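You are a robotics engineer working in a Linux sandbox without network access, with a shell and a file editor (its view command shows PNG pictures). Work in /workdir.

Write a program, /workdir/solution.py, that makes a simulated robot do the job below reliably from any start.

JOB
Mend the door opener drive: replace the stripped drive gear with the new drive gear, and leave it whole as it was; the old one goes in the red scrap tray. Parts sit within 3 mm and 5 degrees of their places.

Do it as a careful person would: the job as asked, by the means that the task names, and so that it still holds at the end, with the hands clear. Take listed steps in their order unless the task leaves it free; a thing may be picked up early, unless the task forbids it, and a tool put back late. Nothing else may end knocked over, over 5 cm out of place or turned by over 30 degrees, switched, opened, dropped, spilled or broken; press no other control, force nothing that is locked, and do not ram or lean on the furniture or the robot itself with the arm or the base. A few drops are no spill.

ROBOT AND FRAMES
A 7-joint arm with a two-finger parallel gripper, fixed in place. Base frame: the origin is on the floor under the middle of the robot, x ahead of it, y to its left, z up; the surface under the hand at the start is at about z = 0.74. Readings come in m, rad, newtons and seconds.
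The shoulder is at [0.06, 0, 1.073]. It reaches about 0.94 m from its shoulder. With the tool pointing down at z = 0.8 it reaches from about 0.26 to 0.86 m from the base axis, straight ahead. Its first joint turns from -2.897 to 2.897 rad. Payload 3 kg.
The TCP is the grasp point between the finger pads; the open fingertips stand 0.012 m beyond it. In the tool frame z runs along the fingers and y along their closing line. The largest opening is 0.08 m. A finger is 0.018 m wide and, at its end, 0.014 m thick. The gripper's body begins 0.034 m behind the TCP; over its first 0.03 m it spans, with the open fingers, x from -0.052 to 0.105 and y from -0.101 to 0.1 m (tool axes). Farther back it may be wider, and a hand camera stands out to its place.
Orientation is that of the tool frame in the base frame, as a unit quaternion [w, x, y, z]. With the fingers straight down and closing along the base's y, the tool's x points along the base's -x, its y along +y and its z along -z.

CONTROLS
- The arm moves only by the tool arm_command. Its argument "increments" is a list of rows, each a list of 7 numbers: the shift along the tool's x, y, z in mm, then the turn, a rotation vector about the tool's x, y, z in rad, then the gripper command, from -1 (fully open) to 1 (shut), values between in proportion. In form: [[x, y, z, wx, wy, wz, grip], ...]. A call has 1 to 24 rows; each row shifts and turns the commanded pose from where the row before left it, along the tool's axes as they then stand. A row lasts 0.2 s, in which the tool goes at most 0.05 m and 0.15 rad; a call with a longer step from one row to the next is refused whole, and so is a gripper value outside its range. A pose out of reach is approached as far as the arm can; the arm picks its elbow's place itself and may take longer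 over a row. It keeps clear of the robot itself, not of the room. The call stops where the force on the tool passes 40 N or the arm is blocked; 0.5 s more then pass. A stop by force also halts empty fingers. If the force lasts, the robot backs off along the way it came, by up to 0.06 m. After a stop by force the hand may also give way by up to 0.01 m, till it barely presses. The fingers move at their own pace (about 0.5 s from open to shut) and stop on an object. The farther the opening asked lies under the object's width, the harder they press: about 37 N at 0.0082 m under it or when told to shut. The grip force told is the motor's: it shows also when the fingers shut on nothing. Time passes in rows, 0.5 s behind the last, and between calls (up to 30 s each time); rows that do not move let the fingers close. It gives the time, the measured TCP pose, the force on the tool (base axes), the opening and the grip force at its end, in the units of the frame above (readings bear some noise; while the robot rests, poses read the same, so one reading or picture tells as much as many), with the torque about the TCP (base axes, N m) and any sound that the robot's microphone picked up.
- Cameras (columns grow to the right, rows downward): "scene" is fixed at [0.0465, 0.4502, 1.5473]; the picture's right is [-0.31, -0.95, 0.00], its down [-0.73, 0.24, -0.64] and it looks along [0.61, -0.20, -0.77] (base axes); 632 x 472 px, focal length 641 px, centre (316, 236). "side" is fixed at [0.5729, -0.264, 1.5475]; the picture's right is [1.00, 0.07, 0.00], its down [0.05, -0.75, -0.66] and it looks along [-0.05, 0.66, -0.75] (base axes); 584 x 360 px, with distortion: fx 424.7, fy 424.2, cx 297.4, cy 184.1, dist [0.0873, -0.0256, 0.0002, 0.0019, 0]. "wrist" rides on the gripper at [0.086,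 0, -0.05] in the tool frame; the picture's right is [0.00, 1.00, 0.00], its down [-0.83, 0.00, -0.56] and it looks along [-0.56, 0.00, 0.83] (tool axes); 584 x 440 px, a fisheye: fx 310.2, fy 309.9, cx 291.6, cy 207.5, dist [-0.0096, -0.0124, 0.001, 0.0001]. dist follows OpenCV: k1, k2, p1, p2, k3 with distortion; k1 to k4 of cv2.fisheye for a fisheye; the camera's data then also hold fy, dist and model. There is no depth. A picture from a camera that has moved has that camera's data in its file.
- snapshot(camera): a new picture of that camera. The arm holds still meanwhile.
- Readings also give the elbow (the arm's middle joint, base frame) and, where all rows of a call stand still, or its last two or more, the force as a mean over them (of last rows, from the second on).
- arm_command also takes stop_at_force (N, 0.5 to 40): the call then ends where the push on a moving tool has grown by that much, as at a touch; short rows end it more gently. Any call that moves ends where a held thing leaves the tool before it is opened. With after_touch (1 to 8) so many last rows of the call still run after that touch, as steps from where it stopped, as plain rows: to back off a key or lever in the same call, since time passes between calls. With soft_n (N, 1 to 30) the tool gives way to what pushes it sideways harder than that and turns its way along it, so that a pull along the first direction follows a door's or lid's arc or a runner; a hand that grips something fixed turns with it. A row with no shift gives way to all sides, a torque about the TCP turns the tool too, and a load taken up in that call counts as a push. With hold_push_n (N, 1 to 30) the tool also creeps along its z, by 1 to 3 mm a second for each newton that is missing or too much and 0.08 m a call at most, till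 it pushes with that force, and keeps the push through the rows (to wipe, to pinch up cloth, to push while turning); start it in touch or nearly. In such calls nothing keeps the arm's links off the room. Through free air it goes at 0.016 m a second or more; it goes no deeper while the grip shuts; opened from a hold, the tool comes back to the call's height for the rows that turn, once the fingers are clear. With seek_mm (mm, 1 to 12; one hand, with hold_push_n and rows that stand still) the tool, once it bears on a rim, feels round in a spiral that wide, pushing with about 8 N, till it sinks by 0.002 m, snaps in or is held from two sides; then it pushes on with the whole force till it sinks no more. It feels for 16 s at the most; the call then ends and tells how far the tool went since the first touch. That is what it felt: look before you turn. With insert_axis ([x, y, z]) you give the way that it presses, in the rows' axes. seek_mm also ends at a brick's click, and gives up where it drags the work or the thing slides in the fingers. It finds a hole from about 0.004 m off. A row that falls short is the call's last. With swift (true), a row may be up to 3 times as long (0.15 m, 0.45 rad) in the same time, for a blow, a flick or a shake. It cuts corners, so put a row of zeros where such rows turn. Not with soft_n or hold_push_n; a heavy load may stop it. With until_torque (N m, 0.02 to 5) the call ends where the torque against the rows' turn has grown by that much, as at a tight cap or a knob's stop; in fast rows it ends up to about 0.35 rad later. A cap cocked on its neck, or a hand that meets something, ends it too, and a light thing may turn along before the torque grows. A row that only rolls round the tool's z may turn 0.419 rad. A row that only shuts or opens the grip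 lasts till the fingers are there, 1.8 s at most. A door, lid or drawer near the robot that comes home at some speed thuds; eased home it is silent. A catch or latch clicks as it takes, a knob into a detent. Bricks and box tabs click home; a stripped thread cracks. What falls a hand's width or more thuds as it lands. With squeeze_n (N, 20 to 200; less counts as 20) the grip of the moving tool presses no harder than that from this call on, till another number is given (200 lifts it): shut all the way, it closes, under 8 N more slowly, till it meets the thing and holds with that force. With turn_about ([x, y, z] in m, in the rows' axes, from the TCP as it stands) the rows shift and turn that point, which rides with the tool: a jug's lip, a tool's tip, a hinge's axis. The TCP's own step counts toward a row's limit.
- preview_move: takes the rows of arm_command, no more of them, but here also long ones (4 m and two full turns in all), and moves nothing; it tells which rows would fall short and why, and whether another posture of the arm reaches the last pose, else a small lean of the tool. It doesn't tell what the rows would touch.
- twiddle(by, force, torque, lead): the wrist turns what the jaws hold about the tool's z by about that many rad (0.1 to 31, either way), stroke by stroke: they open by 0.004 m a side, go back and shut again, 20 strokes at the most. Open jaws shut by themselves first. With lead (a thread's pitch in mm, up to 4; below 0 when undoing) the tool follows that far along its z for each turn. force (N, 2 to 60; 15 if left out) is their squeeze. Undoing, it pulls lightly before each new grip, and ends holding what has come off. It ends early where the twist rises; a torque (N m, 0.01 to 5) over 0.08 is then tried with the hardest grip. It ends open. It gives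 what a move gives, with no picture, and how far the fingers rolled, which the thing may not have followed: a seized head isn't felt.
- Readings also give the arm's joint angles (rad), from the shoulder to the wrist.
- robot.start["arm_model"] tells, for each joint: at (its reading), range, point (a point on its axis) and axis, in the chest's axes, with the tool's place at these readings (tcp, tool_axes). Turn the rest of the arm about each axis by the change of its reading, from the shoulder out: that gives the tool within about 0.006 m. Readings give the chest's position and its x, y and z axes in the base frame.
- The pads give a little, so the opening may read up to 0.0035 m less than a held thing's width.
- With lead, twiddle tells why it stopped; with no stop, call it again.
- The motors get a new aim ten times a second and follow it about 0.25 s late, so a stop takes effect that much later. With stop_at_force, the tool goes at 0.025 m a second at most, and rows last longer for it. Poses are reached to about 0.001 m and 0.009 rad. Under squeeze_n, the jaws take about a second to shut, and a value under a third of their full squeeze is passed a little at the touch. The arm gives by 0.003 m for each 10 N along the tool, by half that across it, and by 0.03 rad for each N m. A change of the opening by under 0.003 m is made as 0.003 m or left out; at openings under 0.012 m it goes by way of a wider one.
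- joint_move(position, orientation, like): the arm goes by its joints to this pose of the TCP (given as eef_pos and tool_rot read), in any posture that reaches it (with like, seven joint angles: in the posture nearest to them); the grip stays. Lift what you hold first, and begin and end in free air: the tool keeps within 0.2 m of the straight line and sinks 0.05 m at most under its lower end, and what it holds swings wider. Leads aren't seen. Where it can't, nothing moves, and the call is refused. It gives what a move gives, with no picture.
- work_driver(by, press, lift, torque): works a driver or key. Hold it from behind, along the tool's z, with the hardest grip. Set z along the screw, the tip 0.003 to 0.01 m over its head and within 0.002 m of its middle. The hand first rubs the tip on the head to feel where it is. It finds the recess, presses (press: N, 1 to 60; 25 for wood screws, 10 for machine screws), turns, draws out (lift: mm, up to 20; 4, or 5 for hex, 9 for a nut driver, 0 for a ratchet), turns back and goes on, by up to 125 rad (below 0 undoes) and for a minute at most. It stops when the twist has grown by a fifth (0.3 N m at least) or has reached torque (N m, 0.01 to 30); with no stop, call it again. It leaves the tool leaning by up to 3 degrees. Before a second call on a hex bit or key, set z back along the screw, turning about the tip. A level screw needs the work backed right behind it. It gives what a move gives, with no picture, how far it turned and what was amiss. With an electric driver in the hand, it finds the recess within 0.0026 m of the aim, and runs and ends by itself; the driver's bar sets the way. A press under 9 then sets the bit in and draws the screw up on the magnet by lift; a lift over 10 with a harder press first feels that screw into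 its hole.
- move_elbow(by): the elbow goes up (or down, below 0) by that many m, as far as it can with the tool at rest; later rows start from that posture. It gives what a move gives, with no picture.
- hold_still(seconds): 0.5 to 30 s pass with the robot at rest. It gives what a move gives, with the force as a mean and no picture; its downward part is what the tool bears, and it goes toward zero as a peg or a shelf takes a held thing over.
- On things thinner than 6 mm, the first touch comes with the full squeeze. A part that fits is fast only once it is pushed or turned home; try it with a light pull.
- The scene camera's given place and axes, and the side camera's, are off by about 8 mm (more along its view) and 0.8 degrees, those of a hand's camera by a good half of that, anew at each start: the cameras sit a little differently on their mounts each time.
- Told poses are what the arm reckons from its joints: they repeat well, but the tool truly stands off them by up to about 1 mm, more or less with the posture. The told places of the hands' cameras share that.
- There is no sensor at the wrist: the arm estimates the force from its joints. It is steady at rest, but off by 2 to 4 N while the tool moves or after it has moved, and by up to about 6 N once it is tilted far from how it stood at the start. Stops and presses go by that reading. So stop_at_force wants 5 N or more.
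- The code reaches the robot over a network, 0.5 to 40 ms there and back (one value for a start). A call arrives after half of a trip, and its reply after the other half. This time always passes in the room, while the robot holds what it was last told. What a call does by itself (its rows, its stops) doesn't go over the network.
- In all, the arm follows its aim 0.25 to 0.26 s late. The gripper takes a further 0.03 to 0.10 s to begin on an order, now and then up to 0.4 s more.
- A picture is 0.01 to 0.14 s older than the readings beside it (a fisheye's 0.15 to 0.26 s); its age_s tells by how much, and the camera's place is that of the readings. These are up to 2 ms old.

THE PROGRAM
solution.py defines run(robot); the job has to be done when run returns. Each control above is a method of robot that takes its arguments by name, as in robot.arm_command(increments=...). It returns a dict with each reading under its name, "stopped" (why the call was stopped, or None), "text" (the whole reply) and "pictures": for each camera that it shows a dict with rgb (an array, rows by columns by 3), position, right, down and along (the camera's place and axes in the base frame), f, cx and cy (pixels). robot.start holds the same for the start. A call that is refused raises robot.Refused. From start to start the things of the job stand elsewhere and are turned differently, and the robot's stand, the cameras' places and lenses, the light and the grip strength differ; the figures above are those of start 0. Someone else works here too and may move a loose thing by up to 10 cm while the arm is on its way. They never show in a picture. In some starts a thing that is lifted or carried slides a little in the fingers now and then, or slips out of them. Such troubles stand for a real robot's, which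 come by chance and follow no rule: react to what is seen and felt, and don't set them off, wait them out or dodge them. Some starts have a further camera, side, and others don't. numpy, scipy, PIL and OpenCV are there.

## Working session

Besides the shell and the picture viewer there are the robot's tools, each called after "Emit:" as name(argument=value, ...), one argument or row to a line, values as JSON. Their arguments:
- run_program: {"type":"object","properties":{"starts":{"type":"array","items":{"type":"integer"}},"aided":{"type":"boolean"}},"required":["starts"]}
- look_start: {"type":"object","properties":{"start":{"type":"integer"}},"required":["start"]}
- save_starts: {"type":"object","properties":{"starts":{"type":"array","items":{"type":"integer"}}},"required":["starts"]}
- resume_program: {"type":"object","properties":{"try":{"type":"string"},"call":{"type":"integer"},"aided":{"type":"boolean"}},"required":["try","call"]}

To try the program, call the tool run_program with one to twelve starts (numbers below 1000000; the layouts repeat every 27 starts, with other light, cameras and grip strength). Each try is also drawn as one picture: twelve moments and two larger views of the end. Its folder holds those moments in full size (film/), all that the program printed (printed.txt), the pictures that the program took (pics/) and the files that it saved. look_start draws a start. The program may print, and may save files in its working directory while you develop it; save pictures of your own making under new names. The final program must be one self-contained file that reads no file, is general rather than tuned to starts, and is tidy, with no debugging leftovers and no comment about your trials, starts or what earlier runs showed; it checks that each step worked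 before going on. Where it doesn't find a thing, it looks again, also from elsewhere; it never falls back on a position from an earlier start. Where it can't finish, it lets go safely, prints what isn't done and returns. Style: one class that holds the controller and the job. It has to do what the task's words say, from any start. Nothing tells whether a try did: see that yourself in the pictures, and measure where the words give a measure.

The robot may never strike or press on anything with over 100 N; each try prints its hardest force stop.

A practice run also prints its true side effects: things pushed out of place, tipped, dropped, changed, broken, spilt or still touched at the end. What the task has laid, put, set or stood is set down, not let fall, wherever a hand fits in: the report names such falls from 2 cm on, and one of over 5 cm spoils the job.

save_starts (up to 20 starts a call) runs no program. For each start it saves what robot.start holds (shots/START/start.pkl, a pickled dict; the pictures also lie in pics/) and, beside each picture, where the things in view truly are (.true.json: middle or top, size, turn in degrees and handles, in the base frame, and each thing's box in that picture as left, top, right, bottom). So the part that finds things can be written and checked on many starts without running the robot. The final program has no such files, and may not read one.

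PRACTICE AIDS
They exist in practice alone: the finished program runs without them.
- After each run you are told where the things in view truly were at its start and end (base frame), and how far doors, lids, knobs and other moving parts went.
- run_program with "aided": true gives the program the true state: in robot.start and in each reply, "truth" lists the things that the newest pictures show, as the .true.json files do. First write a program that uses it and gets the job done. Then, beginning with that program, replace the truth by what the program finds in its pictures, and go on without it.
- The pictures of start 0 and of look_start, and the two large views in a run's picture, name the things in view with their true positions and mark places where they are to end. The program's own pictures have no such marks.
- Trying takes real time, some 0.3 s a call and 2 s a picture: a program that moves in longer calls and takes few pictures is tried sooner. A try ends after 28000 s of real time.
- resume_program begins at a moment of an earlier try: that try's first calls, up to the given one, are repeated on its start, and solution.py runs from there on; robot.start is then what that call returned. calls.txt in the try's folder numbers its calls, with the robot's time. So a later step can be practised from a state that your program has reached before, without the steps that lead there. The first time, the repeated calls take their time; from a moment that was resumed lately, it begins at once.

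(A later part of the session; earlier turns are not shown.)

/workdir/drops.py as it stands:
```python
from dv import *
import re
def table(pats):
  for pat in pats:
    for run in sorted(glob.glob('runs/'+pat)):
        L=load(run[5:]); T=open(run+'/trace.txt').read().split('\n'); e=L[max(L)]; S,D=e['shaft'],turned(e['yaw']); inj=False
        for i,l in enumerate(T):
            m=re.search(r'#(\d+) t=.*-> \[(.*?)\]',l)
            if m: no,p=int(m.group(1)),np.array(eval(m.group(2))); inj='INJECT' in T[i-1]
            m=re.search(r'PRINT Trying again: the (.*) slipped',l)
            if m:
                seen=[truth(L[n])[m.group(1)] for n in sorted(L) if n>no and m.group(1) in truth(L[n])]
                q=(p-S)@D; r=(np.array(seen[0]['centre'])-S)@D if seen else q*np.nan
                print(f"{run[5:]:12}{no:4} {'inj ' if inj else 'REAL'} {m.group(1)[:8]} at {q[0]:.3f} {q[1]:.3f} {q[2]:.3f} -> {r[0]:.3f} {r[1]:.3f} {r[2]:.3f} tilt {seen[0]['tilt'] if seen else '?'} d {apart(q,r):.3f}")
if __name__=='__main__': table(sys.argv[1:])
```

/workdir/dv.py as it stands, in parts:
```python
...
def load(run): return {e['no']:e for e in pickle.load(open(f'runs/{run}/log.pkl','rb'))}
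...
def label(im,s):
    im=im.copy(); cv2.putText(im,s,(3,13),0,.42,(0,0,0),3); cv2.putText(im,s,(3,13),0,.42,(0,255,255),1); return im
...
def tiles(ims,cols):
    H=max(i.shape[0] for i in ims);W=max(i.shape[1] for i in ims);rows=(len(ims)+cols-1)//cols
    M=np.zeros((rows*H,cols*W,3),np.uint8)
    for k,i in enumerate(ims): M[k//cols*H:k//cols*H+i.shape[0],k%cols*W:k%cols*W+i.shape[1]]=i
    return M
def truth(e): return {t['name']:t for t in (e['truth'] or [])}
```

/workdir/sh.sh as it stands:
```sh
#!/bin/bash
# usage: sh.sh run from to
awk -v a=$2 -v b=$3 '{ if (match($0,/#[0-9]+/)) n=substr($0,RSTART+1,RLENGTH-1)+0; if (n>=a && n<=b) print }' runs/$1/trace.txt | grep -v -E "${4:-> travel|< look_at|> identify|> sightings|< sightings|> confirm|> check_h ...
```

Emit:
run_program(
  starts=[32,60,68,74,79,84,92,47],
  aided=true,
)

```text
start 32: the program ran to its end; ended at 322 s after 164 calls; force stops 0; side effects: none; picture: runs/025_start32/film.png
truly, at the start (base frame, m): new drive gear middle [0.304, 0.499, 0.756], turned -146.0 degrees; shaft collar middle [0.46, 0.361, 0.831], turned -45.0 degrees; limit gear middle [0.46, 0.361, 0.849], turned -45.0 degrees; retainer cap middle [0.46, 0.361, 0.869], turned -45.0 degrees; stripped drive gear middle [0.46, 0.361, 0.806], turned -135.0 degrees; red scrap tray top [0.617, 0.104, 0.744], turned -73.0 degrees
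truly, at the end (base frame, m): new drive gear middle [0.46, 0.361, 0.806], turned -135.0 degrees; shaft collar middle [0.46, 0.361, 0.831], turned -45.0 degrees; limit gear middle [0.46, 0.361, 0.849], turned -45.0 degrees; retainer cap middle [0.46, 0.361, 0.869], turned -18.0 degrees; stripped drive gear middle [0.617, 0.103, 0.76], turned -130.0 degrees; red scrap tray top [0.617, 0.104, 0.744], turned -73.0 degrees; leaflet middle [0.604, 0.557, 0.873], turned -36.0 degrees; scrap tray middle [0.617, 0.104, 0.754], turned -73.0 degrees
The drive is mended and the stripped gear is in the scrap tr

start 60: the program ran to its end; ended at 372 s after 193 calls; force stops 0; side effects: none; picture: runs/025_start60/film.png
truly, at the start (base frame, m): new drive gear middle [0.467, 0.543, 0.756], turned 115.0 degrees; shaft collar middle [0.601, 0.431, 0.831], turned -45.0 degrees; limit gear middle [0.601, 0.431, 0.849], turned -45.0 degrees; retainer cap middle [0.601, 0.431, 0.869], turned -45.0 degrees; stripped drive gear middle [0.601, 0.431, 0.806], turned -135.0 degrees; red scrap tray top [0.802, 0.212, 0.744], turned -40.0 degrees
truly, at the end (base frame, m): new drive gear middle [0.601, 0.431, 0.806], turned -136.0 degrees; shaft collar middle [0.601, 0.431, 0.831], turned -45.0 degrees; limit gear middle [0.601, 0.431, 0.849], turned -45.0 degrees; retainer cap middle [0.601, 0.431, 0.869], turned -45.0 degrees; stripped drive gear middle [0.799, 0.21, 0.76], turned 16.0 degrees; red scrap tray top [0.802, 0.212, 0.744], turned -40.0 degrees; leaflet middle [0.737, 0.672, 0.873], turned -61.0 degrees; scrap tray middle [0.802, 0.212, 0.754], turned -40.0 degrees
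The drive is mended and the stripped gear is in the scrap tr

start 68: the program ran to its end; ended at 308 s after 159 calls; force stops 0; side effects: none; picture: runs/025_start68/film.png
truly, at the start (base frame, m): new drive gear middle [0.424, 0.465, 0.756], turned -154.0 degrees; shaft collar middle [0.566, 0.396, 0.831], turned -45.0 degrees; limit gear middle [0.566, 0.396, 0.849], turned -45.0 degrees; retainer cap middle [0.566, 0.396, 0.869], turned -45.0 degrees; stripped drive gear middle [0.566, 0.396, 0.806], turned -135.0 degrees; red scrap tray top [0.801, 0.242, 0.744], turned -42.0 degrees
truly, at the end (base frame, m): new drive gear middle [0.566, 0.396, 0.806], turned -134.0 degrees; shaft collar middle [0.566, 0.396, 0.831], turned -45.0 degrees; limit gear middle [0.566, 0.396, 0.849], turned -45.0 degrees; retainer cap middle [0.566, 0.396, 0.869], turned -45.0 degrees; stripped drive gear middle [0.799, 0.24, 0.76], turned 18.0 degrees; red scrap tray top [0.801, 0.242, 0.744], turned -42.0 degrees; leaflet middle [0.765, 0.608, 0.873], turned -31.0 degrees; scrap tray middle [0.801, 0.242, 0.754], turned -42.0 degrees
The drive is mended and the stripped gear is in the scrap tr

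start 74: the program ran to its end; ended at 367 s after 189 calls; force stops 0; side effects: none; picture: runs/025_start74/film.png
truly, at the start (base frame, m): new drive gear middle [0.488, 0.611, 0.756], turned -38.0 degrees; shaft collar middle [0.566, 0.396, 0.831], turned -45.0 degrees; limit gear middle [0.566, 0.396, 0.849], turned -45.0 degrees; retainer cap middle [0.566, 0.396, 0.869], turned -45.0 degrees; stripped drive gear middle [0.566, 0.396, 0.806], turned -135.0 degrees; red scrap tray top [0.745, 0.127, 0.744], turned -76.0 degrees; scrap tray middle [0.745, 0.127, 0.754], turned -76.0 degrees
truly, at the end (base frame, m): new drive gear middle [0.566, 0.396, 0.806], turned -134.0 degrees; shaft collar middle [0.566, 0.396, 0.831], turned -47.0 degrees; limit gear middle [0.566, 0.396, 0.849], turned -46.0 degrees; retainer cap middle [0.566, 0.396, 0.869], turned 28.0 degrees; stripped drive gear middle [0.741, 0.128, 0.76], turned -139.0 degrees; red scrap tray top [0.745, 0.127, 0.744], turned -76.0 degrees; leaflet middle [0.83, 0.512, 0.873], turned -35.0 degrees; scrap tray middle [0.745, 0.127, 0.754], turned -76.0 degrees
The drive is mended and the stripped gear is in the scrap tr

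start 79: the program ran to its end; ended at 322 s after 166 calls; force stops 1, the hardest at 40 N; side effects: none; picture: runs/025_start79/film.png
truly, at the start (base frame, m): new drive gear middle [0.316, 0.571, 0.756], turned 12.0 degrees; shaft collar middle [0.389, 0.431, 0.831], turned -45.0 degrees; limit gear middle [0.389, 0.431, 0.849], turned -45.0 degrees; retainer cap middle [0.389, 0.431, 0.869], turned -45.0 degrees; stripped drive gear middle [0.389, 0.431, 0.806], turned -135.0 degrees; red scrap tray top [0.661, 0.219, 0.744], turned -47.0 degrees; scrap tray middle [0.661, 0.219, 0.754], turned -47.0 degrees; leaflet middle [0.514, 0.665, 0.873], turned -57.0 degrees
truly, at the end (base frame, m): new drive gear middle [0.389, 0.431, 0.806], turned -134.0 degrees; shaft collar middle [0.389, 0.432, 0.831], turned -45.0 degrees; limit gear middle [0.389, 0.432, 0.849], turned -45.0 degrees; retainer cap middle [0.389, 0.431, 0.869], turned -45.0 degrees; stripped drive gear middle [0.659, 0.218, 0.76], turned -140.0 degrees; red scrap tray top [0.661, 0.219, 0.744], turned -47.0 degrees; leaflet middle [0.514, 0.665, 0.873], turned -57.0 degrees; scrap tray middle [0.661, 0.219, 0.754], turned -47.0 degrees
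The drive is mended and the stripped gear is in the scrap tr

start 84: the program ran to its end; ended at 771 s after 392 calls; force stops 0; side effects: none; picture: runs/025_start84/film.png
truly, at the start (base frame, m): new drive gear middle [0.493, 0.526, 0.756], turned 101.0 degrees; shaft collar middle [0.672, 0.431, 0.831], turned -45.0 degrees; limit gear middle [0.672, 0.431, 0.849], turned -45.0 degrees; retainer cap middle [0.672, 0.431, 0.869], turned -45.0 degrees; stripped drive gear middle [0.672, 0.431, 0.806], turned -135.0 degrees; red scrap tray top [0.798, 0.185, 0.744], turned -42.0 degrees
truly, at the end (base frame, m): new drive gear middle [0.672, 0.432, 0.806], turned -136.0 degrees; shaft collar middle [0.513, 0.592, 0.748], turned -45.0 degrees; limit gear middle [0.525, 0.647, 0.75], turned -45.0 degrees; retainer cap middle [0.512, 0.615, 0.748], turned -37.0 degrees; stripped drive gear middle [0.799, 0.184, 0.76], turned -106.0 degrees; red scrap tray top [0.798, 0.185, 0.744], turned -42.0 degrees; leaflet middle [0.831, 0.595, 0.873], turned -32.0 degrees
Stopped: the shaft collar is lost. Not done: fit the shaft c

start 92: the program ran to its end; ended at 342 s after 191 calls; force stops 0; side effects: none; picture: runs/025_start92/film.png
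truly, at the start (base frame, m): new drive gear middle [0.483, 0.327, 0.756], turned -19.0 degrees; shaft collar middle [0.566, 0.396, 0.831], turned -45.0 degrees; limit gear middle [0.566, 0.396, 0.849], turned -45.0 degrees; retainer cap middle [0.566, 0.396, 0.869], turned -45.0 degrees; stripped drive gear middle [0.566, 0.396, 0.806], turned -135.0 degrees; red scrap tray top [0.674, 0.144, 0.744], turned -46.0 degrees; scrap tray middle [0.674, 0.144, 0.754], turned -46.0 degrees
truly, at the end (base frame, m): new drive gear middle [0.566, 0.395, 0.806], turned -135.0 degrees; shaft collar middle [0.566, 0.396, 0.831], turned -45.0 degrees; limit gear middle [0.566, 0.396, 0.849], turned -45.0 degrees; retainer cap middle [0.566, 0.396, 0.869], turned -45.0 degrees; stripped drive gear middle [0.676, 0.143, 0.76], turned 93.0 degrees; red scrap tray top [0.674, 0.144, 0.744], turned -46.0 degrees; leaflet middle [0.756, 0.596, 0.873], turned -31.0 degrees; scrap tray middle [0.674, 0.144, 0.754], turned -46.0 degrees
The drive is mended and the stripped gear is in the scrap tr

start 47: the program ran to its end; ended at 1368 s after 607 calls; force stops 0; side effects: none; picture: runs/025_start47/film.png
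truly, at the start (base frame, m): new drive gear middle [0.488, 0.611, 0.756], turned -38.0 degrees; shaft collar middle [0.566, 0.396, 0.831], turned -45.0 degrees; limit gear middle [0.566, 0.396, 0.849], turned -45.0 degrees; retainer cap middle [0.566, 0.396, 0.869], turned -45.0 degrees; stripped drive gear middle [0.566, 0.396, 0.806], turned -135.0 degrees; red scrap tray top [0.745, 0.127, 0.744], turned -76.0 degrees
truly, at the end (base frame, m): new drive gear middle [0.566, 0.396, 0.806], turned -137.0 degrees; shaft collar middle [0.232, 0.868, 0.751], turned 127.0 degrees; limit gear middle [0.546, 0.557, 0.75], turned -45.0 degrees; retainer cap middle [0.483, 0.597, 0.748], turned 158.0 degrees; stripped drive gear middle [0.738, 0.133, 0.76], turned -139.0 degrees; red scrap tray top [0.745, 0.127, 0.744], turned -76.0 degrees; leaflet middle [0.83, 0.512, 0.873], turned -35.0 degrees; gear grease can middle [0.474, 0.969, 0.77], turned -37.0 degrees
Stopped: the shaft collar is lost. Not done: fit the shaft c
```

```bash
cd /workdir && python tr.py '025*'; python drops.py '025*'; grep -n "40 N\|stopped in" runs/025_start79/trace.txt | tail -8 | cut -c1-200
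```

```text
025_start32  0.68) 
  remove:retainer@29 [37: cap slipped] find insp+@44(0.381 0.525 L0 740 0.93) 
  mount:retainer@140 [163: DONE] cpu 19
025_start47  0.61) 
  mount:shaft@110 [112: collar is not where it was.] find insp+@119(0.394 0.547 L0 740 1.02) [126: collar slipped] find insp-@133(0.262 0.847 L90 740 -0.13) insp+@138(0.443 0.524 L0 740 0.38) [157: collar does not go down the shaft.] insp+@167(0.477 0.603 L0 740 0.37) [174: collar slipped] find insp+@181(0.436 0.378 L0 740 0.37) [188: collar slipped] find insp-@195(0.748 0.146 L90 744 -0.00) insp+@201(0.436 0.370 L0 740 0.36) [220: collar does not go down the shaft.] insp+@230(0.478 0.603 L0 740 0.40) [253: collar does not go down the shaft.] insp+@263(0.478 0.604 L0 740 0.37) [287: collar does not go down the shaft.] insp+@297(0.477 0.603 L0 740 0.39) [316: collar does not go down the shaft.] insp+@326(0.478 0.603 L0 740 0.38) [347: collar does not go down the shaft.] insp+@357(0.477 0.603 L0 740 0.39) [383: collar does not go down the shaft.] insp+@393(0.478 0.603 L0 740 0.38) [416: collar does not go down the shaft.] insp+@426(0.477 0.602 L0 740 0.38) [445: collar does not go down the shaft.] insp+@455(0.478 0.603 L0 740 0.39) [478: collar does not go down the shaft.] insp+@488(0.476 0.604 L0 740 0.37) [507: collar does not go down the shaft.] insp+@517(0.477 0.603 L0 740 0.39) [537: collar does not go down the shaft.] [538: collar slipped] find insp+@545(0.418 0.466 L0 740 0.68) [569: collar does not go down the shaft.] insp+@579(0.478 0.602 L0 740 0.71) [604: collar does not go down the shaft.] [606: collar slipped] [606: Stopped: the collar is lost. Not done: fit the shaft c] cpu 79
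025_start60  0.69) 
  mount:new@85 restage [94: new slipped] find insp+@101(0.467 0.546 L0 740 0.67) restage 
  mount:retainer@171 [192: DONE] cpu 24
025_start68  0.65) 
  mount:retainer@138 [158: DONE] cpu 17
025_start74  0.57) 
  mount:shaft@109 [111: collar is not where it was.] find insp+@118(0.337 0.557 L0 740 1.03) 
  mount:retainer@150 [159: cap has shifted in the fingers.] [188: DONE] cpu 22
025_start79  0.65) 
  mount:retainer@141 [165: DONE] cpu 17
025_start84  0.69) 
  mount:new@87 restage 
  mount:shaft@120 [127: fingers did not close on the collar.] find insp+@134(0.513 0.593 L0 740 1.02) [140: fingers did not close on the collar.] find insp+@147(0.513 0.593 L0 740 1.02) [153: fingers did not close on the collar.] find insp+@160(0.513 0.593 L0 740 1.02) [166: fingers did not close on the collar.] find insp+@173(0.513 0.593 L0 740 1.02) [181: fingers did not close on the collar.] find insp+@188(0.513 0.593 L0 740 1.03) [197: fingers did not close on the collar.] find insp+@204(0.513 0.593 L0 740 1.01) [210: fingers did not close on the collar.] find insp+@217(0.513 0.593 L0 740 1.01) [224: fingers did not close on the collar.] find insp+@231(0.513 0.593 L0 740 0.98) [240: fingers did not close on the collar.] find insp+@247(0.513 0.593 L0 740 0.99) [253: fingers did not close on the collar.] find insp+@260(0.513 0.593 L0 740 1.01) [267: fingers did not close on the collar.] find insp+@274(0.513 0.593 L0 740 1.00) [280: fingers did not close on the collar.] find insp+@287(0.513 0.593 L0 740 1.02) [296: fingers did not close on the collar.] find insp+@303(0.513 0.593 L0 740 1.00) [309: fingers did not close on the collar.] find insp+@316(0.513 0.592 L0 740 1.01) [323: fingers did not close on the collar.] find insp+@330(0.513 0.593 L0 740 1.00) [336: fingers did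 not close on the collar.] find insp+@343(0.513 0.593 L0 740 1.02) [349: fingers did not close on the collar.] find insp+@356(0.513 0.593 L0 740 1.01) [365: fingers did not close on the collar.] find insp+@372(0.513 0.593 L0 740 1.00) [378: fingers did not close on the collar.] find insp+@385(0.513 0.593 L0 740 0.99) [391: fingers did not close on the collar.] [391: Stopped: the collar is lost. Not done: fit the shaft c] cpu 78
025_start92  0.74) 
  mount:new@94 restage 
  mount:retainer@166 [190: DONE] cpu 19
025_start32   37 REAL retainer at -0.175 0.066 0.795 -> -0.173 0.060 0.748 tilt 0 d 0.007
025_start47  126 REAL shaft co at -0.043 -0.014 0.899 -> -0.536 0.090 0.751 tilt 90 d 0.504
025_start47  174 REAL shaft co at -0.055 -0.021 0.869 -> -0.569 0.095 0.751 tilt 90 d 0.528
025_start47  188 REAL shaft co at -0.077 -0.102 0.794 -> -0.569 0.095 0.751 tilt 90 d 0.530
025_start47  538 REAL shaft co at -0.141 0.029 0.804 -> -0.569 0.095 0.751 tilt 90 d 0.433
025_start47  606 REAL shaft co at -0.208 0.081 0.797 -> nan nan nan tilt ? d nan
025_start60   94 REAL new driv at -0.175 -0.015 0.808 -> -0.175 -0.014 0.756 tilt 0 d 0.001
157:          #39 t=81 arm 9r {'stop_at_force': 6} -> [0.3792, 0.602, 0.7543] F[-0.9, -0.6, 0.7] o0.0218 stopped in row 8: the force on the tool changed by as much as was asked; the commanded pose now
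192:          #55 t=109 arm 9r {'stop_at_force': 6} -> [0.2212, 0.6251, 0.7608] F[-1.2, 1.1, 1.3] o0.02 stopped in row 8: the force on the tool changed by as much as was asked; the commanded pose now 
226:          #70 t=138 arm 9r {'stop_at_force': 6} -> [0.3117, 0.6709, 0.7561] F[-1.2, 1.3, -0.7] o0.0206 stopped in row 8: the force on the tool passed its limit at 40 N (the readings are from after
262:      #85 t=172 arm 9r {'stop_at_force': 6} -> [0.6559, 0.221, 0.776] F[-0.3, -1.1, -0.9] o0.0264 stopped in row 9: the force on the tool changed by as much as was asked; the commanded pose now li
329:      #106 t=218 arm 7r {'stop_at_force': 7} -> [0.3864, 0.4341, 0.8227] F[-0.7, -0.9, 0.9] o0.0264 stopped in row 7: the force on the tool changed by as much as was asked; the commanded pose now 
371:      #122 t=252 arm 20r {'stop_at_force': 7} -> [0.3899, 0.4321, 0.8405] F[-1.1, 0.0, 0.7] o0.0206 stopped in row 20: the force on the tool changed by as much as was asked; the commanded pose now
410:      #137 t=280 arm 14r {'stop_at_force': 7} -> [0.3893, 0.4321, 0.8608] F[-1.0, 0.4, 0.6] o0.02 stopped in row 14: the force on the tool changed by as much as was asked; the commanded pose now l
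452:      #155 t=308 arm 7r {'stop_at_force': 7} -> [0.3893, 0.4315, 0.8761] F[-0.6, 0.3, 0.8] o0.0218 stopped in row 6: the force on the tool changed by as much as was asked; the commanded pose now l
```

```bash
cd /workdir && W=190 ./sh.sh 025_start84 30 142 '> travel|< look_at|> identify|> sightings|< sightings|> confirm|> check_hold|snap$|> let_go|> loosen|> look_at' | grep -v "^#.* [12]r " | tail -120
```

```text
< scrap = True
> persist(set_aside, retainer cap)
> set_aside(retainer cap)
< set_aside = True
> persist(set_aside, limit gear)
> set_aside(limit gear)
< set_aside = True
> persist(set_aside, shaft collar)
> set_aside(shaft collar)
< set_aside = True
> persist(mount, new drive gear)
> mount(new drive gear)
> set_aside(new drive gear)
< set_aside = True
#88 t=183 21r  -> [0.5175, 0.5562, 0.8298] F[1.3, -1.3, -1.8] o0.0445  
fit P([0.4934 0.5257 0.74  ] lean 0 brg 0 sup 0.740 sc 0.90)
> keyway_yaw(view89, new drive gear)
< keyway_yaw = 102
> choose_grip(new drive gear, ((0, 372, 40)))
> restage(new drive gear)
> pick_up(new drive gear, awkwardness)
> choose_grip(new drive gear, ((5.532e-07, 315, 0), (1.716, 315, 20), (1.716, 315, -20), (2.216, 315, 40), (1.966, 315, -30), (2.466, 315, 50)))
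< choose_grip = (315, 0, 0.044)
> approach(new drive gear, 315, 0, 0.044)
#90 t=188 19r  -> [0.4933, 0.5256, 0.8201] F[1.3, -0.3, -0.8] o0.0445  
fit P([0.4931 0.5259 0.74  ] lean 0 brg 0 sup 0.740 sc 0.66)
> keyway_yaw(view91, new drive gear)
< keyway_yaw = 100
> grasp(new drive gear, 315, 0)
#92 t=190 4r {10} -> [0.4931, 0.5263, 0.794] F[-0.5, -1.5, -0.1] o0.0445  
#93 t=192 6r {8} -> [0.4936, 0.5247, 0.77] F[0.9, -0.6, 0.9] o0.0445  
#95 t=194 5r  -> [0.493, 0.5252, 0.7822] F[0.8, -0.2, -2.7] o0.0278  
< pick_up = (315, 0)
> put_down(<lambda>)
#96 t=200 24r  -> [0.5267, 0.5129, 0.8098] F[-0.7, -1.2, -2.6] o0.0278  
#97 t=201 3r  -> [0.5267, 0.5132, 0.8095] F[-1.4, -1.1, -3.0] o0.0278  
> set_down(([0.5262 0.513  0.77  ], 97.67, 0), 0.74)
#98 t=203 4r {6} -> [0.526, 0.5132, 0.7885] F[0.8, -0.9, 0.3] o0.0278  
#99 t=205 9r {6} -> [0.5259, 0.5135, 0.77] F[-0.4, -0.2, 0.5] o0.0278 STOP 9
#101 t=208 7r  -> [0.5258, 0.5131, 0.8198] F[-0.8, -1.5, -1.8] o0.0457  
fit P([0.526  0.5135 0.74  ] lean 0 brg 0 sup 0.740 sc 0.65)
< mount = False [1.7s]
> mount(new drive gear)
> set_aside(new drive gear)
< set_aside = True
#103 t=211 13r  -> [0.5411, 0.5306, 0.8425] F[-0.2, -1.6, -2.4] o0.0457  
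fit P([0.5261 0.5132 0.74  ] lean 0 brg 0 sup 0.740 sc 0.79)
> keyway_yaw(view104, new drive gear)
< keyway_yaw = 244
> choose_grip(new drive gear, ((0, 514, 40)))
< choose_grip = (514, 40, 0.044)
> approach(new drive gear, 514, 40, 0.044)
#105 t=217 22r  -> [0.5229, 0.5148, 0.823] F[0.6, -1.8, -2.6] o0.0457  
fit P([0.5256 0.5132 0.74  ] lean 0 brg 0 sup 0.740 sc 0.91)
> keyway_yaw(view106, new drive gear)
< keyway_yaw = 244
> grasp(new drive gear, 514, 40)
#107 t=219 4r {10} -> [0.5221, 0.5146, 0.7974] F[0.2, -0.8, -1.6] o0.0457  
#108 t=220 6r {8} -> [0.5226, 0.5154, 0.7722] F[0.0, 0.1, -0.6] o0.0457  
#110 t=223 5r  -> [0.5223, 0.5158, 0.784] F[1.0, -2.0, -3.8] o0.0265  
> insert(495, 40)
#111 t=229 24r  -> [0.6694, 0.4331, 0.9235] F[-0.3, -1.2, -2.5] o0.0265  
fit P([0.6719 0.4308 0.8903] lean 0 brg -90 sup 0.000 sc 0.37)
< check_hold = True
#114 t=231 5r {7} -> [0.6691, 0.434, 0.9057] F[-0.9, -1.5, 1.3] o0.0265  
#115 t=236 24r {7} -> [0.6689, 0.4341, 0.8365] F[-0.6, -0.4, -0.5] o0.0265  
#116 t=238 7r {7} -> [0.669, 0.4346, 0.8223] F[0.2, -3.7, 4.5] o0.0265  
#118 t=242 11r  -> [0.669, 0.4337, 0.9103] F[0.2, -2.8, -2.1] o0.0405  
> on_shaft(new drive gear)
#119 t=247 20r  -> [0.672, 0.4312, 0.9117] F[1.2, -1.2, -0.9] o0.0405  
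best P([0.6709 0.431  0.7923] lean 0 brg 0 sup 0.792 sc 0.33)
> keyway_yaw(view120, new drive gear)
< keyway_yaw = 225
< on_shaft = True
< mount = False [1.8s]
> mount(new drive gear)
< mount = True
> persist(mount, shaft collar)
> mount(shaft collar)
> set_aside(shaft collar)
< set_aside = True
> choose_grip(shaft collar, ((2.75, 240, 0), (2.5, 255, 0), (2.25, 270, 0), (2, 285, 0), (1.75, 300, 0), (1.5, 315, 0)))
< choose_grip = (405, 0, 0.037)
> approach(shaft collar, 405, 0, 0.037)
#121 t=251 14r  -> [0.5119, 0.5923, 0.8073] F[2.9, -2.2, -0.1] o0.0375  
fit P([0.5127 0.5927 0.74  ] lean 0 brg -0 sup 0.740 sc 1.22)
> grasp(shaft collar, 405, 0)
#123 t=253 4r {10} -> [0.513, 0.5935, 0.7825] F[0.5, -0.5, -0.3] o0.0375  
#125 t=256 7r {8} -> [0.5129, 0.5927, 0.7693] F[-1.3, -3.3, 5.1] o0.0375 STOP 5
#127 t=259 7r  -> [0.5132, 0.5927, 0.8188] F[1.3, -0.7, -2.9] o0.0335  
! grasp: RuntimeError('the fingers did not close on the shaft collar')
! mount: RuntimeError('the fingers did not close on the shaft collar')
PRINT Trying again: the fingers did not close on the shaft collar.
> find(shaft collar)
#129 t=263 12r  -> [0.4775, 0.5463, 0.9979] F[-0.1, -1.9, -1.1] o0.0445  
< identify = P([0.513  0.5936 0.74  ] lean 0 brg 0 sup 0.740 sc 0.95)
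> inspect(shaft collar, P([0.513  0.5936 0.74  ] lean 0 brg 0 sup 0.740 sc 0.95))
#131 t=267 12r  -> [0.5233, 0.6066, 0.8091] F[0.4, -0.1, -0.6] o0.0445  
#133 t=272 21r  -> [0.4974, 0.5984, 0.8097] F[2.1, -1.3, -0.3] o0.0445  
< identify = P([0.5127 0.5928 0.74  ] lean 0 brg 0 sup 0.740 sc 1.02)
< loosen = P([0.5127 0.5929 0.7403] lean 3 brg -90 sup 0.740 sc 1.03) [1.1s]
< inspect = True [2.2s]
< find = True [2.8s]
> mount(shaft collar)
> set_aside(shaft collar)
< set_aside = True
> choose_grip(shaft collar, ((2.75, 240, 0), (2.5, 255, 0), (2.25, 270, 0), (2, 285, 0), (1.75, 300, 0), (1.5, 315, 0)))
< choose_grip = (405, 0, 0.037)
> approach(shaft collar, 405, 0, 0.037)
#135 t=278 22r  -> [0.5127, 0.5932, 0.8067] F[-0.5, 1.1, -1.5] o0.0375  
fit P([0.5128 0.5926 0.74  ] lean 0 brg 0 sup 0.740 sc 1.23)
> grasp(shaft collar, 405, 0)
#137 t=280 4r {10} -> [0.5129, 0.593, 0.782] F[-0.1, -1.2, -0.5] o0.0375  
#138 t=282 7r {8} -> [0.5122, 0.5931, 0.7693] F[3.2, -1.2, -0.4] o0.0375 STOP 6
#140 t=285 7r  -> [0.512, 0.5929, 0.8189] F[1.3, -1.5, -0.3] o0.0335  
! grasp: RuntimeError('the fingers did not close on the shaft collar')
! mount: RuntimeError('the fingers did not close on the shaft collar')
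PRINT Trying again: the fingers did not close on the shaft collar.
> find(shaft collar)
#142 t=289 12r  -> [0.4788, 0.5461, 0.9987] F[-0.1, -0.7, -0.9] o0.0445  
```

```bash
cd /workdir && W=190 ./sh.sh 025_start47 110 142 '> travel|> identify|> sightings|> confirm|> check_hold|snap$|> let_go|> loosen|< look_at' | grep -v "^#.* [12]r " | tail -80
```

```text
> mount(shaft collar)
> set_aside(shaft collar)
< set_aside = True
> choose_grip(shaft collar, ((2.75, 239.8, 0), (2.5, 254.8, 0), (2.25, 269.8, 0), (2, 284.8, 0), (1.75, 299.8, 0), (1.5, 314.8, 0)))
< choose_grip = (404.8, 0, 0.037)
> approach(shaft collar, 404.8, 0, 0.037)
#111 t=226 15r  -> [0.3866, 0.603, 0.8059] F[-1.0, -0.7, 0.3] o0.0374  
fit P([0.3915 0.5962 0.74  ] lean 0 brg -0 sup 0.740 sc -0.18)
! confirm: RuntimeError('the shaft collar is not where it was')
! approach: RuntimeError('the shaft collar is not where it was')
! mount: RuntimeError('the shaft collar is not where it was')
PRINT Trying again: the shaft collar is not where it was.
> find(shaft collar)
> look_at([0.3867 0.6024 0.74  ], 0.34, 0)
#114 t=230 12r  -> [0.3898, 0.6052, 0.998] F[0.0, -1.0, 0.1] o0.0444  
< identify = P([0.394  0.5477 0.74  ] lean 0 brg 0 sup 0.740 sc 0.91)
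< identify = P([0.4413 0.5239 0.74  ] lean 0 brg 0 sup 0.740 sc 0.37)
< sightings = (P([0.394  0.5477 0.74  ] lean 0 brg 0 sup 0.740 sc 0.91), P([0.4413 0.5239 0.74  ] lean 0 brg 0 sup 0.740 sc 0.37))
> inspect(shaft collar, P([0.394  0.5477 0.74  ] lean 0 brg 0 sup 0.740 sc 0.91))
> look_at([0.394  0.5477 0.748 ], 0.131, 0, ((0, 32), (0, 45), (-15, 52)))
#116 t=234 12r  -> [0.4029, 0.5624, 0.8094] F[-0.7, 0.4, 1.0] o0.0444  
> look_at([0.394  0.5477 0.748 ], 0.131, 110, ((0, 32), (0, 45), (-15, 52)))
#118 t=239 21r  -> [0.3774, 0.5508, 0.8092] F[-1.0, 0.2, 1.0] o0.0444  
< identify = P([0.3943 0.5466 0.74  ] lean 0 brg 0 sup 0.740 sc 1.02)
< loosen = P([0.3943 0.5466 0.7405] lean 0 brg 0 sup 0.740 sc 1.03) [1.1s]
< inspect = True [2.2s]
< find = True [2.7s]
> mount(shaft collar)
> set_aside(shaft collar)
< set_aside = True
> choose_grip(shaft collar, ((2.75, 239.8, 0), (2.5, 254.8, 0), (2.25, 269.8, 0), (2, 284.8, 0), (1.75, 299.8, 0), (1.5, 314.8, 0)))
< choose_grip = (404.8, 0, 0.037)
> approach(shaft collar, 404.8, 0, 0.037)
#120 t=246 23r  -> [0.3951, 0.547, 0.8071] F[0.5, -0.3, 0.1] o0.0374  
fit P([0.3943 0.5466 0.74  ] lean 0 brg 0 sup 0.740 sc 1.13)
> grasp(shaft collar, 404.8, 0)
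#122 t=248 4r {10} -> [0.3941, 0.5467, 0.7816] F[-1.5, -0.3, 1.1] o0.0374  
#123 t=250 6r {8} -> [0.3943, 0.5466, 0.757] F[-1.4, -0.4, 1.3] o0.0374  
#125 t=252 5r  -> [0.3943, 0.5467, 0.7692] F[-0.8, -0.2, -0.1] o0.0206  
> insert(404.8, 0)
#126 t=257 24r  -> [0.5257, 0.4173, 0.8986] F[-1.0, -1.1, -1.1] o0.0 STOP 18: the held thing left the tool; the commanded pose is now the measured one thud
! travel: RuntimeError('the shaft collar slipped out of the fingers')
! insert: RuntimeError('the shaft collar slipped out of the fingers')
! mount: RuntimeError('the shaft collar slipped out of the fingers')
PRINT Trying again: the shaft collar slipped out of the fingers.
> find(shaft collar)
> look_at([0.5257 0.4173 0.74  ], 0.34, 0)
#128 t=260 9r  -> [0.5289, 0.4201, 0.9985] F[-0.4, -0.4, -0.4] o0.0441  
< identify = P([0.2651 0.8397 0.7505] lean 90 brg -148 sup 0.740 sc 0.61)
< identify = P([0.7683 0.292  0.7505] lean 90 brg 148 sup 0.740 sc 0.08)
< identify = P([0.4439 0.5241 0.74  ] lean 0 brg 0 sup 0.740 sc 0.44)
< identify = P([0.7502 0.1217 0.744 ] lean 0 brg 0 sup 0.744 sc 0.19)
< sightings = (P([0.2651 0.8397 0.7505] lean 90 brg -148 sup 0.740 sc 0.61), P([0.4439 0.5241 0.74  ] lean 0 brg 0 sup 0.740 sc 0.44))
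> inspect(shaft collar, P([0.2651 0.8397 0.7505] lean 90 brg -148 sup 0.740 sc 0.61))
> look_at([0.2582 0.8355 0.7505], 0.131, 0, ((0, 32), (0, 45), (-15, 52)))
#130 t=266 22r  -> [0.2407, 0.7689, 0.793] F[-0.1, -0.5, 0.7] o0.0441  
> look_at([0.2582 0.8355 0.7505], 0.131, 110, ((0, 32), (0, 45), (-15, 52)))
#132 t=271 21r  -> [0.2277, 0.7756, 0.8119] F[-1.6, -0.2, 0.6] o0.0441  
< identify = P([0.2616 0.8465 0.7505] lean 90 brg -137 sup 0.740 sc -0.13)
< loosen = P([0.2621 0.8458 0.7511] lean 90 brg -137 sup 0.741 sc -0.13) [1.0s]
< inspect = False [2.2s]
> inspect(shaft collar, P([0.4439 0.5241 0.74  ] lean 0 brg 0 sup 0.740 sc 0.44))
> look_at([0.4439 0.5241 0.748 ], 0.131, 0, ((0, 32), (0, 45), (-15, 52)))
#134 t=279 24r  -> [0.4551, 0.5372, 0.8089] F[-0.2, -1.0, -0.2] o0.0441  
> look_at([0.4439 0.5241 0.748 ], 0.131, 110, ((0, 32), (0, 45), (-15, 52)))
#137 t=284 21r  -> [0.428, 0.5284, 0.8093] F[0.4, 0.3, 1.8] o0.0441  
< identify = P([0.4431 0.5236 0.74  ] lean 0 brg 0 sup 0.740 sc 0.38)
< loosen = P([0.4428 0.5228 0.7405] lean 7 brg 44 sup 0.740 sc 0.44) [1.1s]
< inspect = True [2.2s]
< find = True [5.2s]
> mount(shaft collar)
> set_aside(shaft collar)
< set_aside = True
> choose_grip(shaft collar, ((2.75, 239.8, 0), (2.5, 254.8, 0), (2.25, 269.8, 0), (2, 284.8, 0), (1.75, 299.8, 0), (1.5, 314.8, 0)))
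< choose_grip = (404.8, 0, 0.037)
> approach(shaft collar, 404.8, 0, 0.037)
#139 t=291 23r  -> [0.4428, 0.5239, 0.8065] F[-1.3, -0.7, 0.3] o0.0371  
> grasp(shaft collar, 404.8, 0)
#141 t=293 4r {10} -> [0.4434, 0.5238, 0.7816] F[-1.0, -0.1, 2.8] o0.0371  
#142 t=295 6r {8} -> [0.4429, 0.5232, 0.7576] F[-0.6, -0.3, 1.9] o0.0371  
```

```bash
cd /workdir && cat > o24.py <<'EOF'
from dv import *
ims=[]
for run,nos in (('025_start84',(122,132)),('025_start47',(129,133,138,140))):
    L=load(run)
    for n in nos:
        e=L[n]; ims.append(label(e['pic']['rgb'][:,:,::-1].copy(),f'{run} {n}'))
        print(run,n,{k:(np.round(v['centre'],3).tolist(),v.get('tilt')) for k,v in truth(e).items() if 'centre' in v})
cv2.imwrite('v/a.png',tiles(ims,3))
for run in ('025_start84','025_start47'):
    L=load(run); last={}
    for n in sorted(L):
        if n>135: break
        for k,v in truth(L[n]).items():
            if 'centre' in v and (k not in last or np.linalg.norm(np.array(v['centre'])-last[k])>.004):
                last[k]=np.array(v['centre']); print(run,n,k,np.round(last[k],3),L[n]['tag'][-40:])
EOF
python o24.py
```

```text
025_start84 122 {'new drive gear': ([0.672, 0.432, 0.806], 0), 'shaft collar': ([0.512, 0.592, 0.748], 0), 'limit gear': ([0.525, 0.647, 0.75], 0), 'retainer cap': ([0.489, 0.614, 0.748], 0), 'stripped drive gear': ([0.799, 0.184, 0.76], 0), 'leaflet': ([0.831, 0.595, 0.873], 0), 'gear grease can': ([0.58, 1.004, 0.77], 0)}
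025_start84 132 {'new drive gear': ([0.672, 0.432, 0.806], 0), 'shaft collar': ([0.512, 0.592, 0.748], 0), 'limit gear': ([0.525, 0.647, 0.75], 0), 'retainer cap': ([0.489, 0.614, 0.748], 0), 'stripped drive gear': ([0.799, 0.184, 0.76], 0), 'leaflet': ([0.831, 0.595, 0.873], 0), 'gear grease can': ([0.58, 1.004, 0.77], 0)}
025_start47 129 {'new drive gear': ([0.566, 0.396, 0.806], 0), 'shaft collar': ([0.252, 0.841, 0.751], 90), 'limit gear': ([0.546, 0.557, 0.75], 0), 'retainer cap': ([0.444, 0.523, 0.748], 0), 'stripped drive gear': ([0.738, 0.133, 0.76], 0), 'leaflet': ([0.83, 0.512, 0.873], 0), 'scrap tray': ([0.745, 0.127, 0.754], 0)}
025_start47 133 {'new drive gear': ([0.566, 0.396, 0.806], 0), 'shaft collar': ([0.232, 0.868, 0.751], 90), 'limit gear': ([0.546, 0.557, 0.75], 0), 'retainer cap': ([0.444, 0.523, 0.748], 0), 'stripped drive gear': ([0.738, 0.133, 0.76], 0), 'gear grease can': ([0.474, 0.969, 0.77], 0)}
025_start47 138 {'new drive gear': ([0.566, 0.396, 0.806], 0), 'shaft collar': ([0.232, 0.868, 0.751], 90), 'limit gear': ([0.546, 0.557, 0.75], 0), 'retainer cap': ([0.444, 0.523, 0.748], 0), 'stripped drive gear': ([0.738, 0.133, 0.76], 0), 'leaflet': ([0.83, 0.512, 0.873], 0), 'gear grease can': ([0.474, 0.969, 0.77], 0)}
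025_start47 140 {'new drive gear': ([0.566, 0.396, 0.806], 0), 'shaft collar': ([0.232, 0.868, 0.751], 90), 'limit gear': ([0.546, 0.557, 0.75], 0), 'retainer cap': ([0.444, 0.523, 0.748], 0), 'stripped drive gear': ([0.738, 0.133, 0.76], 0), 'leaflet': ([0.83, 0.512, 0.873], 0), 'gear grease can': ([0.474, 0.969, 0.77], 0)}
025_start84 2 new drive gear [0.493 0.526 0.756] prepare/survey/find_drive/look_at
025_start84 2 shaft collar [0.672 0.431 0.831] prepare/survey/find_drive/look_at
025_start84 2 limit gear [0.672 0.431 0.849] prepare/survey/find_drive/look_at
025_start84 2 retainer cap [0.672 0.431 0.869] prepare/survey/find_drive/look_at
025_start84 2 stripped drive gear [0.672 0.431 0.806] prepare/survey/find_drive/look_at
025_start84 2 leaflet [0.831 0.595 0.873] prepare/survey/find_drive/look_at
025_start84 2 scrap tray [0.798 0.185 0.754] prepare/survey/find_drive/look_at
025_start84 41 retainer cap [0.571 0.58  0.748] persist/remove/park/put_down/set_down
025_start84 41 gear grease can [0.58  1.004 0.77 ] persist/remove/park/put_down/set_down
025_start84 54 limit gear [0.525 0.647 0.75 ] persist/remove/park/put_down/set_down
025_start84 56 retainer cap [0.49  0.614 0.748] persist/remove/take_off/approach
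025_start84 68 shaft collar [0.512 0.592 0.748] persist/remove/park/put_down/set_down
025_start84 79 stripped drive gear [0.797 0.183 0.819] persist/scrap
025_start84 84 stripped drive gear [0.799 0.184 0.76 ] persist/scrap/set_down
025_start84 102 new drive gear [0.526 0.513 0.756] persist/mount/restage/put_down/set_down
025_start84 113 new drive gear [0.672 0.43  0.908] persist/mount/insert
025_start84 120 new drive gear [0.672 0.432 0.806] persist/mount/insert/on_shaft
025_start47 2 new drive gear [0.488 0.611 0.756] prepare/survey/find_drive/look_at
025_start47 2 shaft collar [0.566 0.396 0.831] prepare/survey/find_drive/look_at
025_start47 2 limit gear [0.566 0.396 0.849] prepare/survey/find_drive/look_at
025_start47 2 retainer cap [0.566 0.396 0.869] prepare/survey/find_drive/look_at
025_start47 2 stripped drive gear [0.566 0.396 0.806] prepare/survey/find_drive/look_at
025_start47 2 leaflet [0.83  0.512 0.873] prepare/survey/find_drive/look_at
025_start47 4 scrap tray [0.745 0.127 0.754] prepare/survey/find_drive/look_at
025_start47 26 gear grease can [0.474 0.969 0.77 ] prepare/survey/find/inspect/look_at
025_start47 41 retainer cap [0.444 0.523 0.748] persist/remove/park/put_down/set_down
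025_start47 54 limit gear [0.546 0.557 0.75 ] persist/remove/park/put_down/set_down
025_start47 69 shaft collar [0.387 0.602 0.748] persist/remove/park/put_down/set_down
025_start47 78 stripped drive gear [0.738 0.133 0.822] persist/scrap
025_start47 83 stripped drive gear [0.738 0.133 0.76 ] persist/scrap/set_down
025_start47 100 new drive gear [0.566 0.397 0.907] persist/mount/insert
025_start47 110 new drive gear [0.566 0.396 0.806] persist/mount/insert/on_shaft
025_start47 112 shaft collar [0.394 0.546 0.748] persist/mount/approach
025_start47 129 shaft collar [0.252 0.841 0.751] persist/find/look_at
025_start47 131 shaft collar [0.232 0.868 0.751] persist/find/inspect/look_at
```

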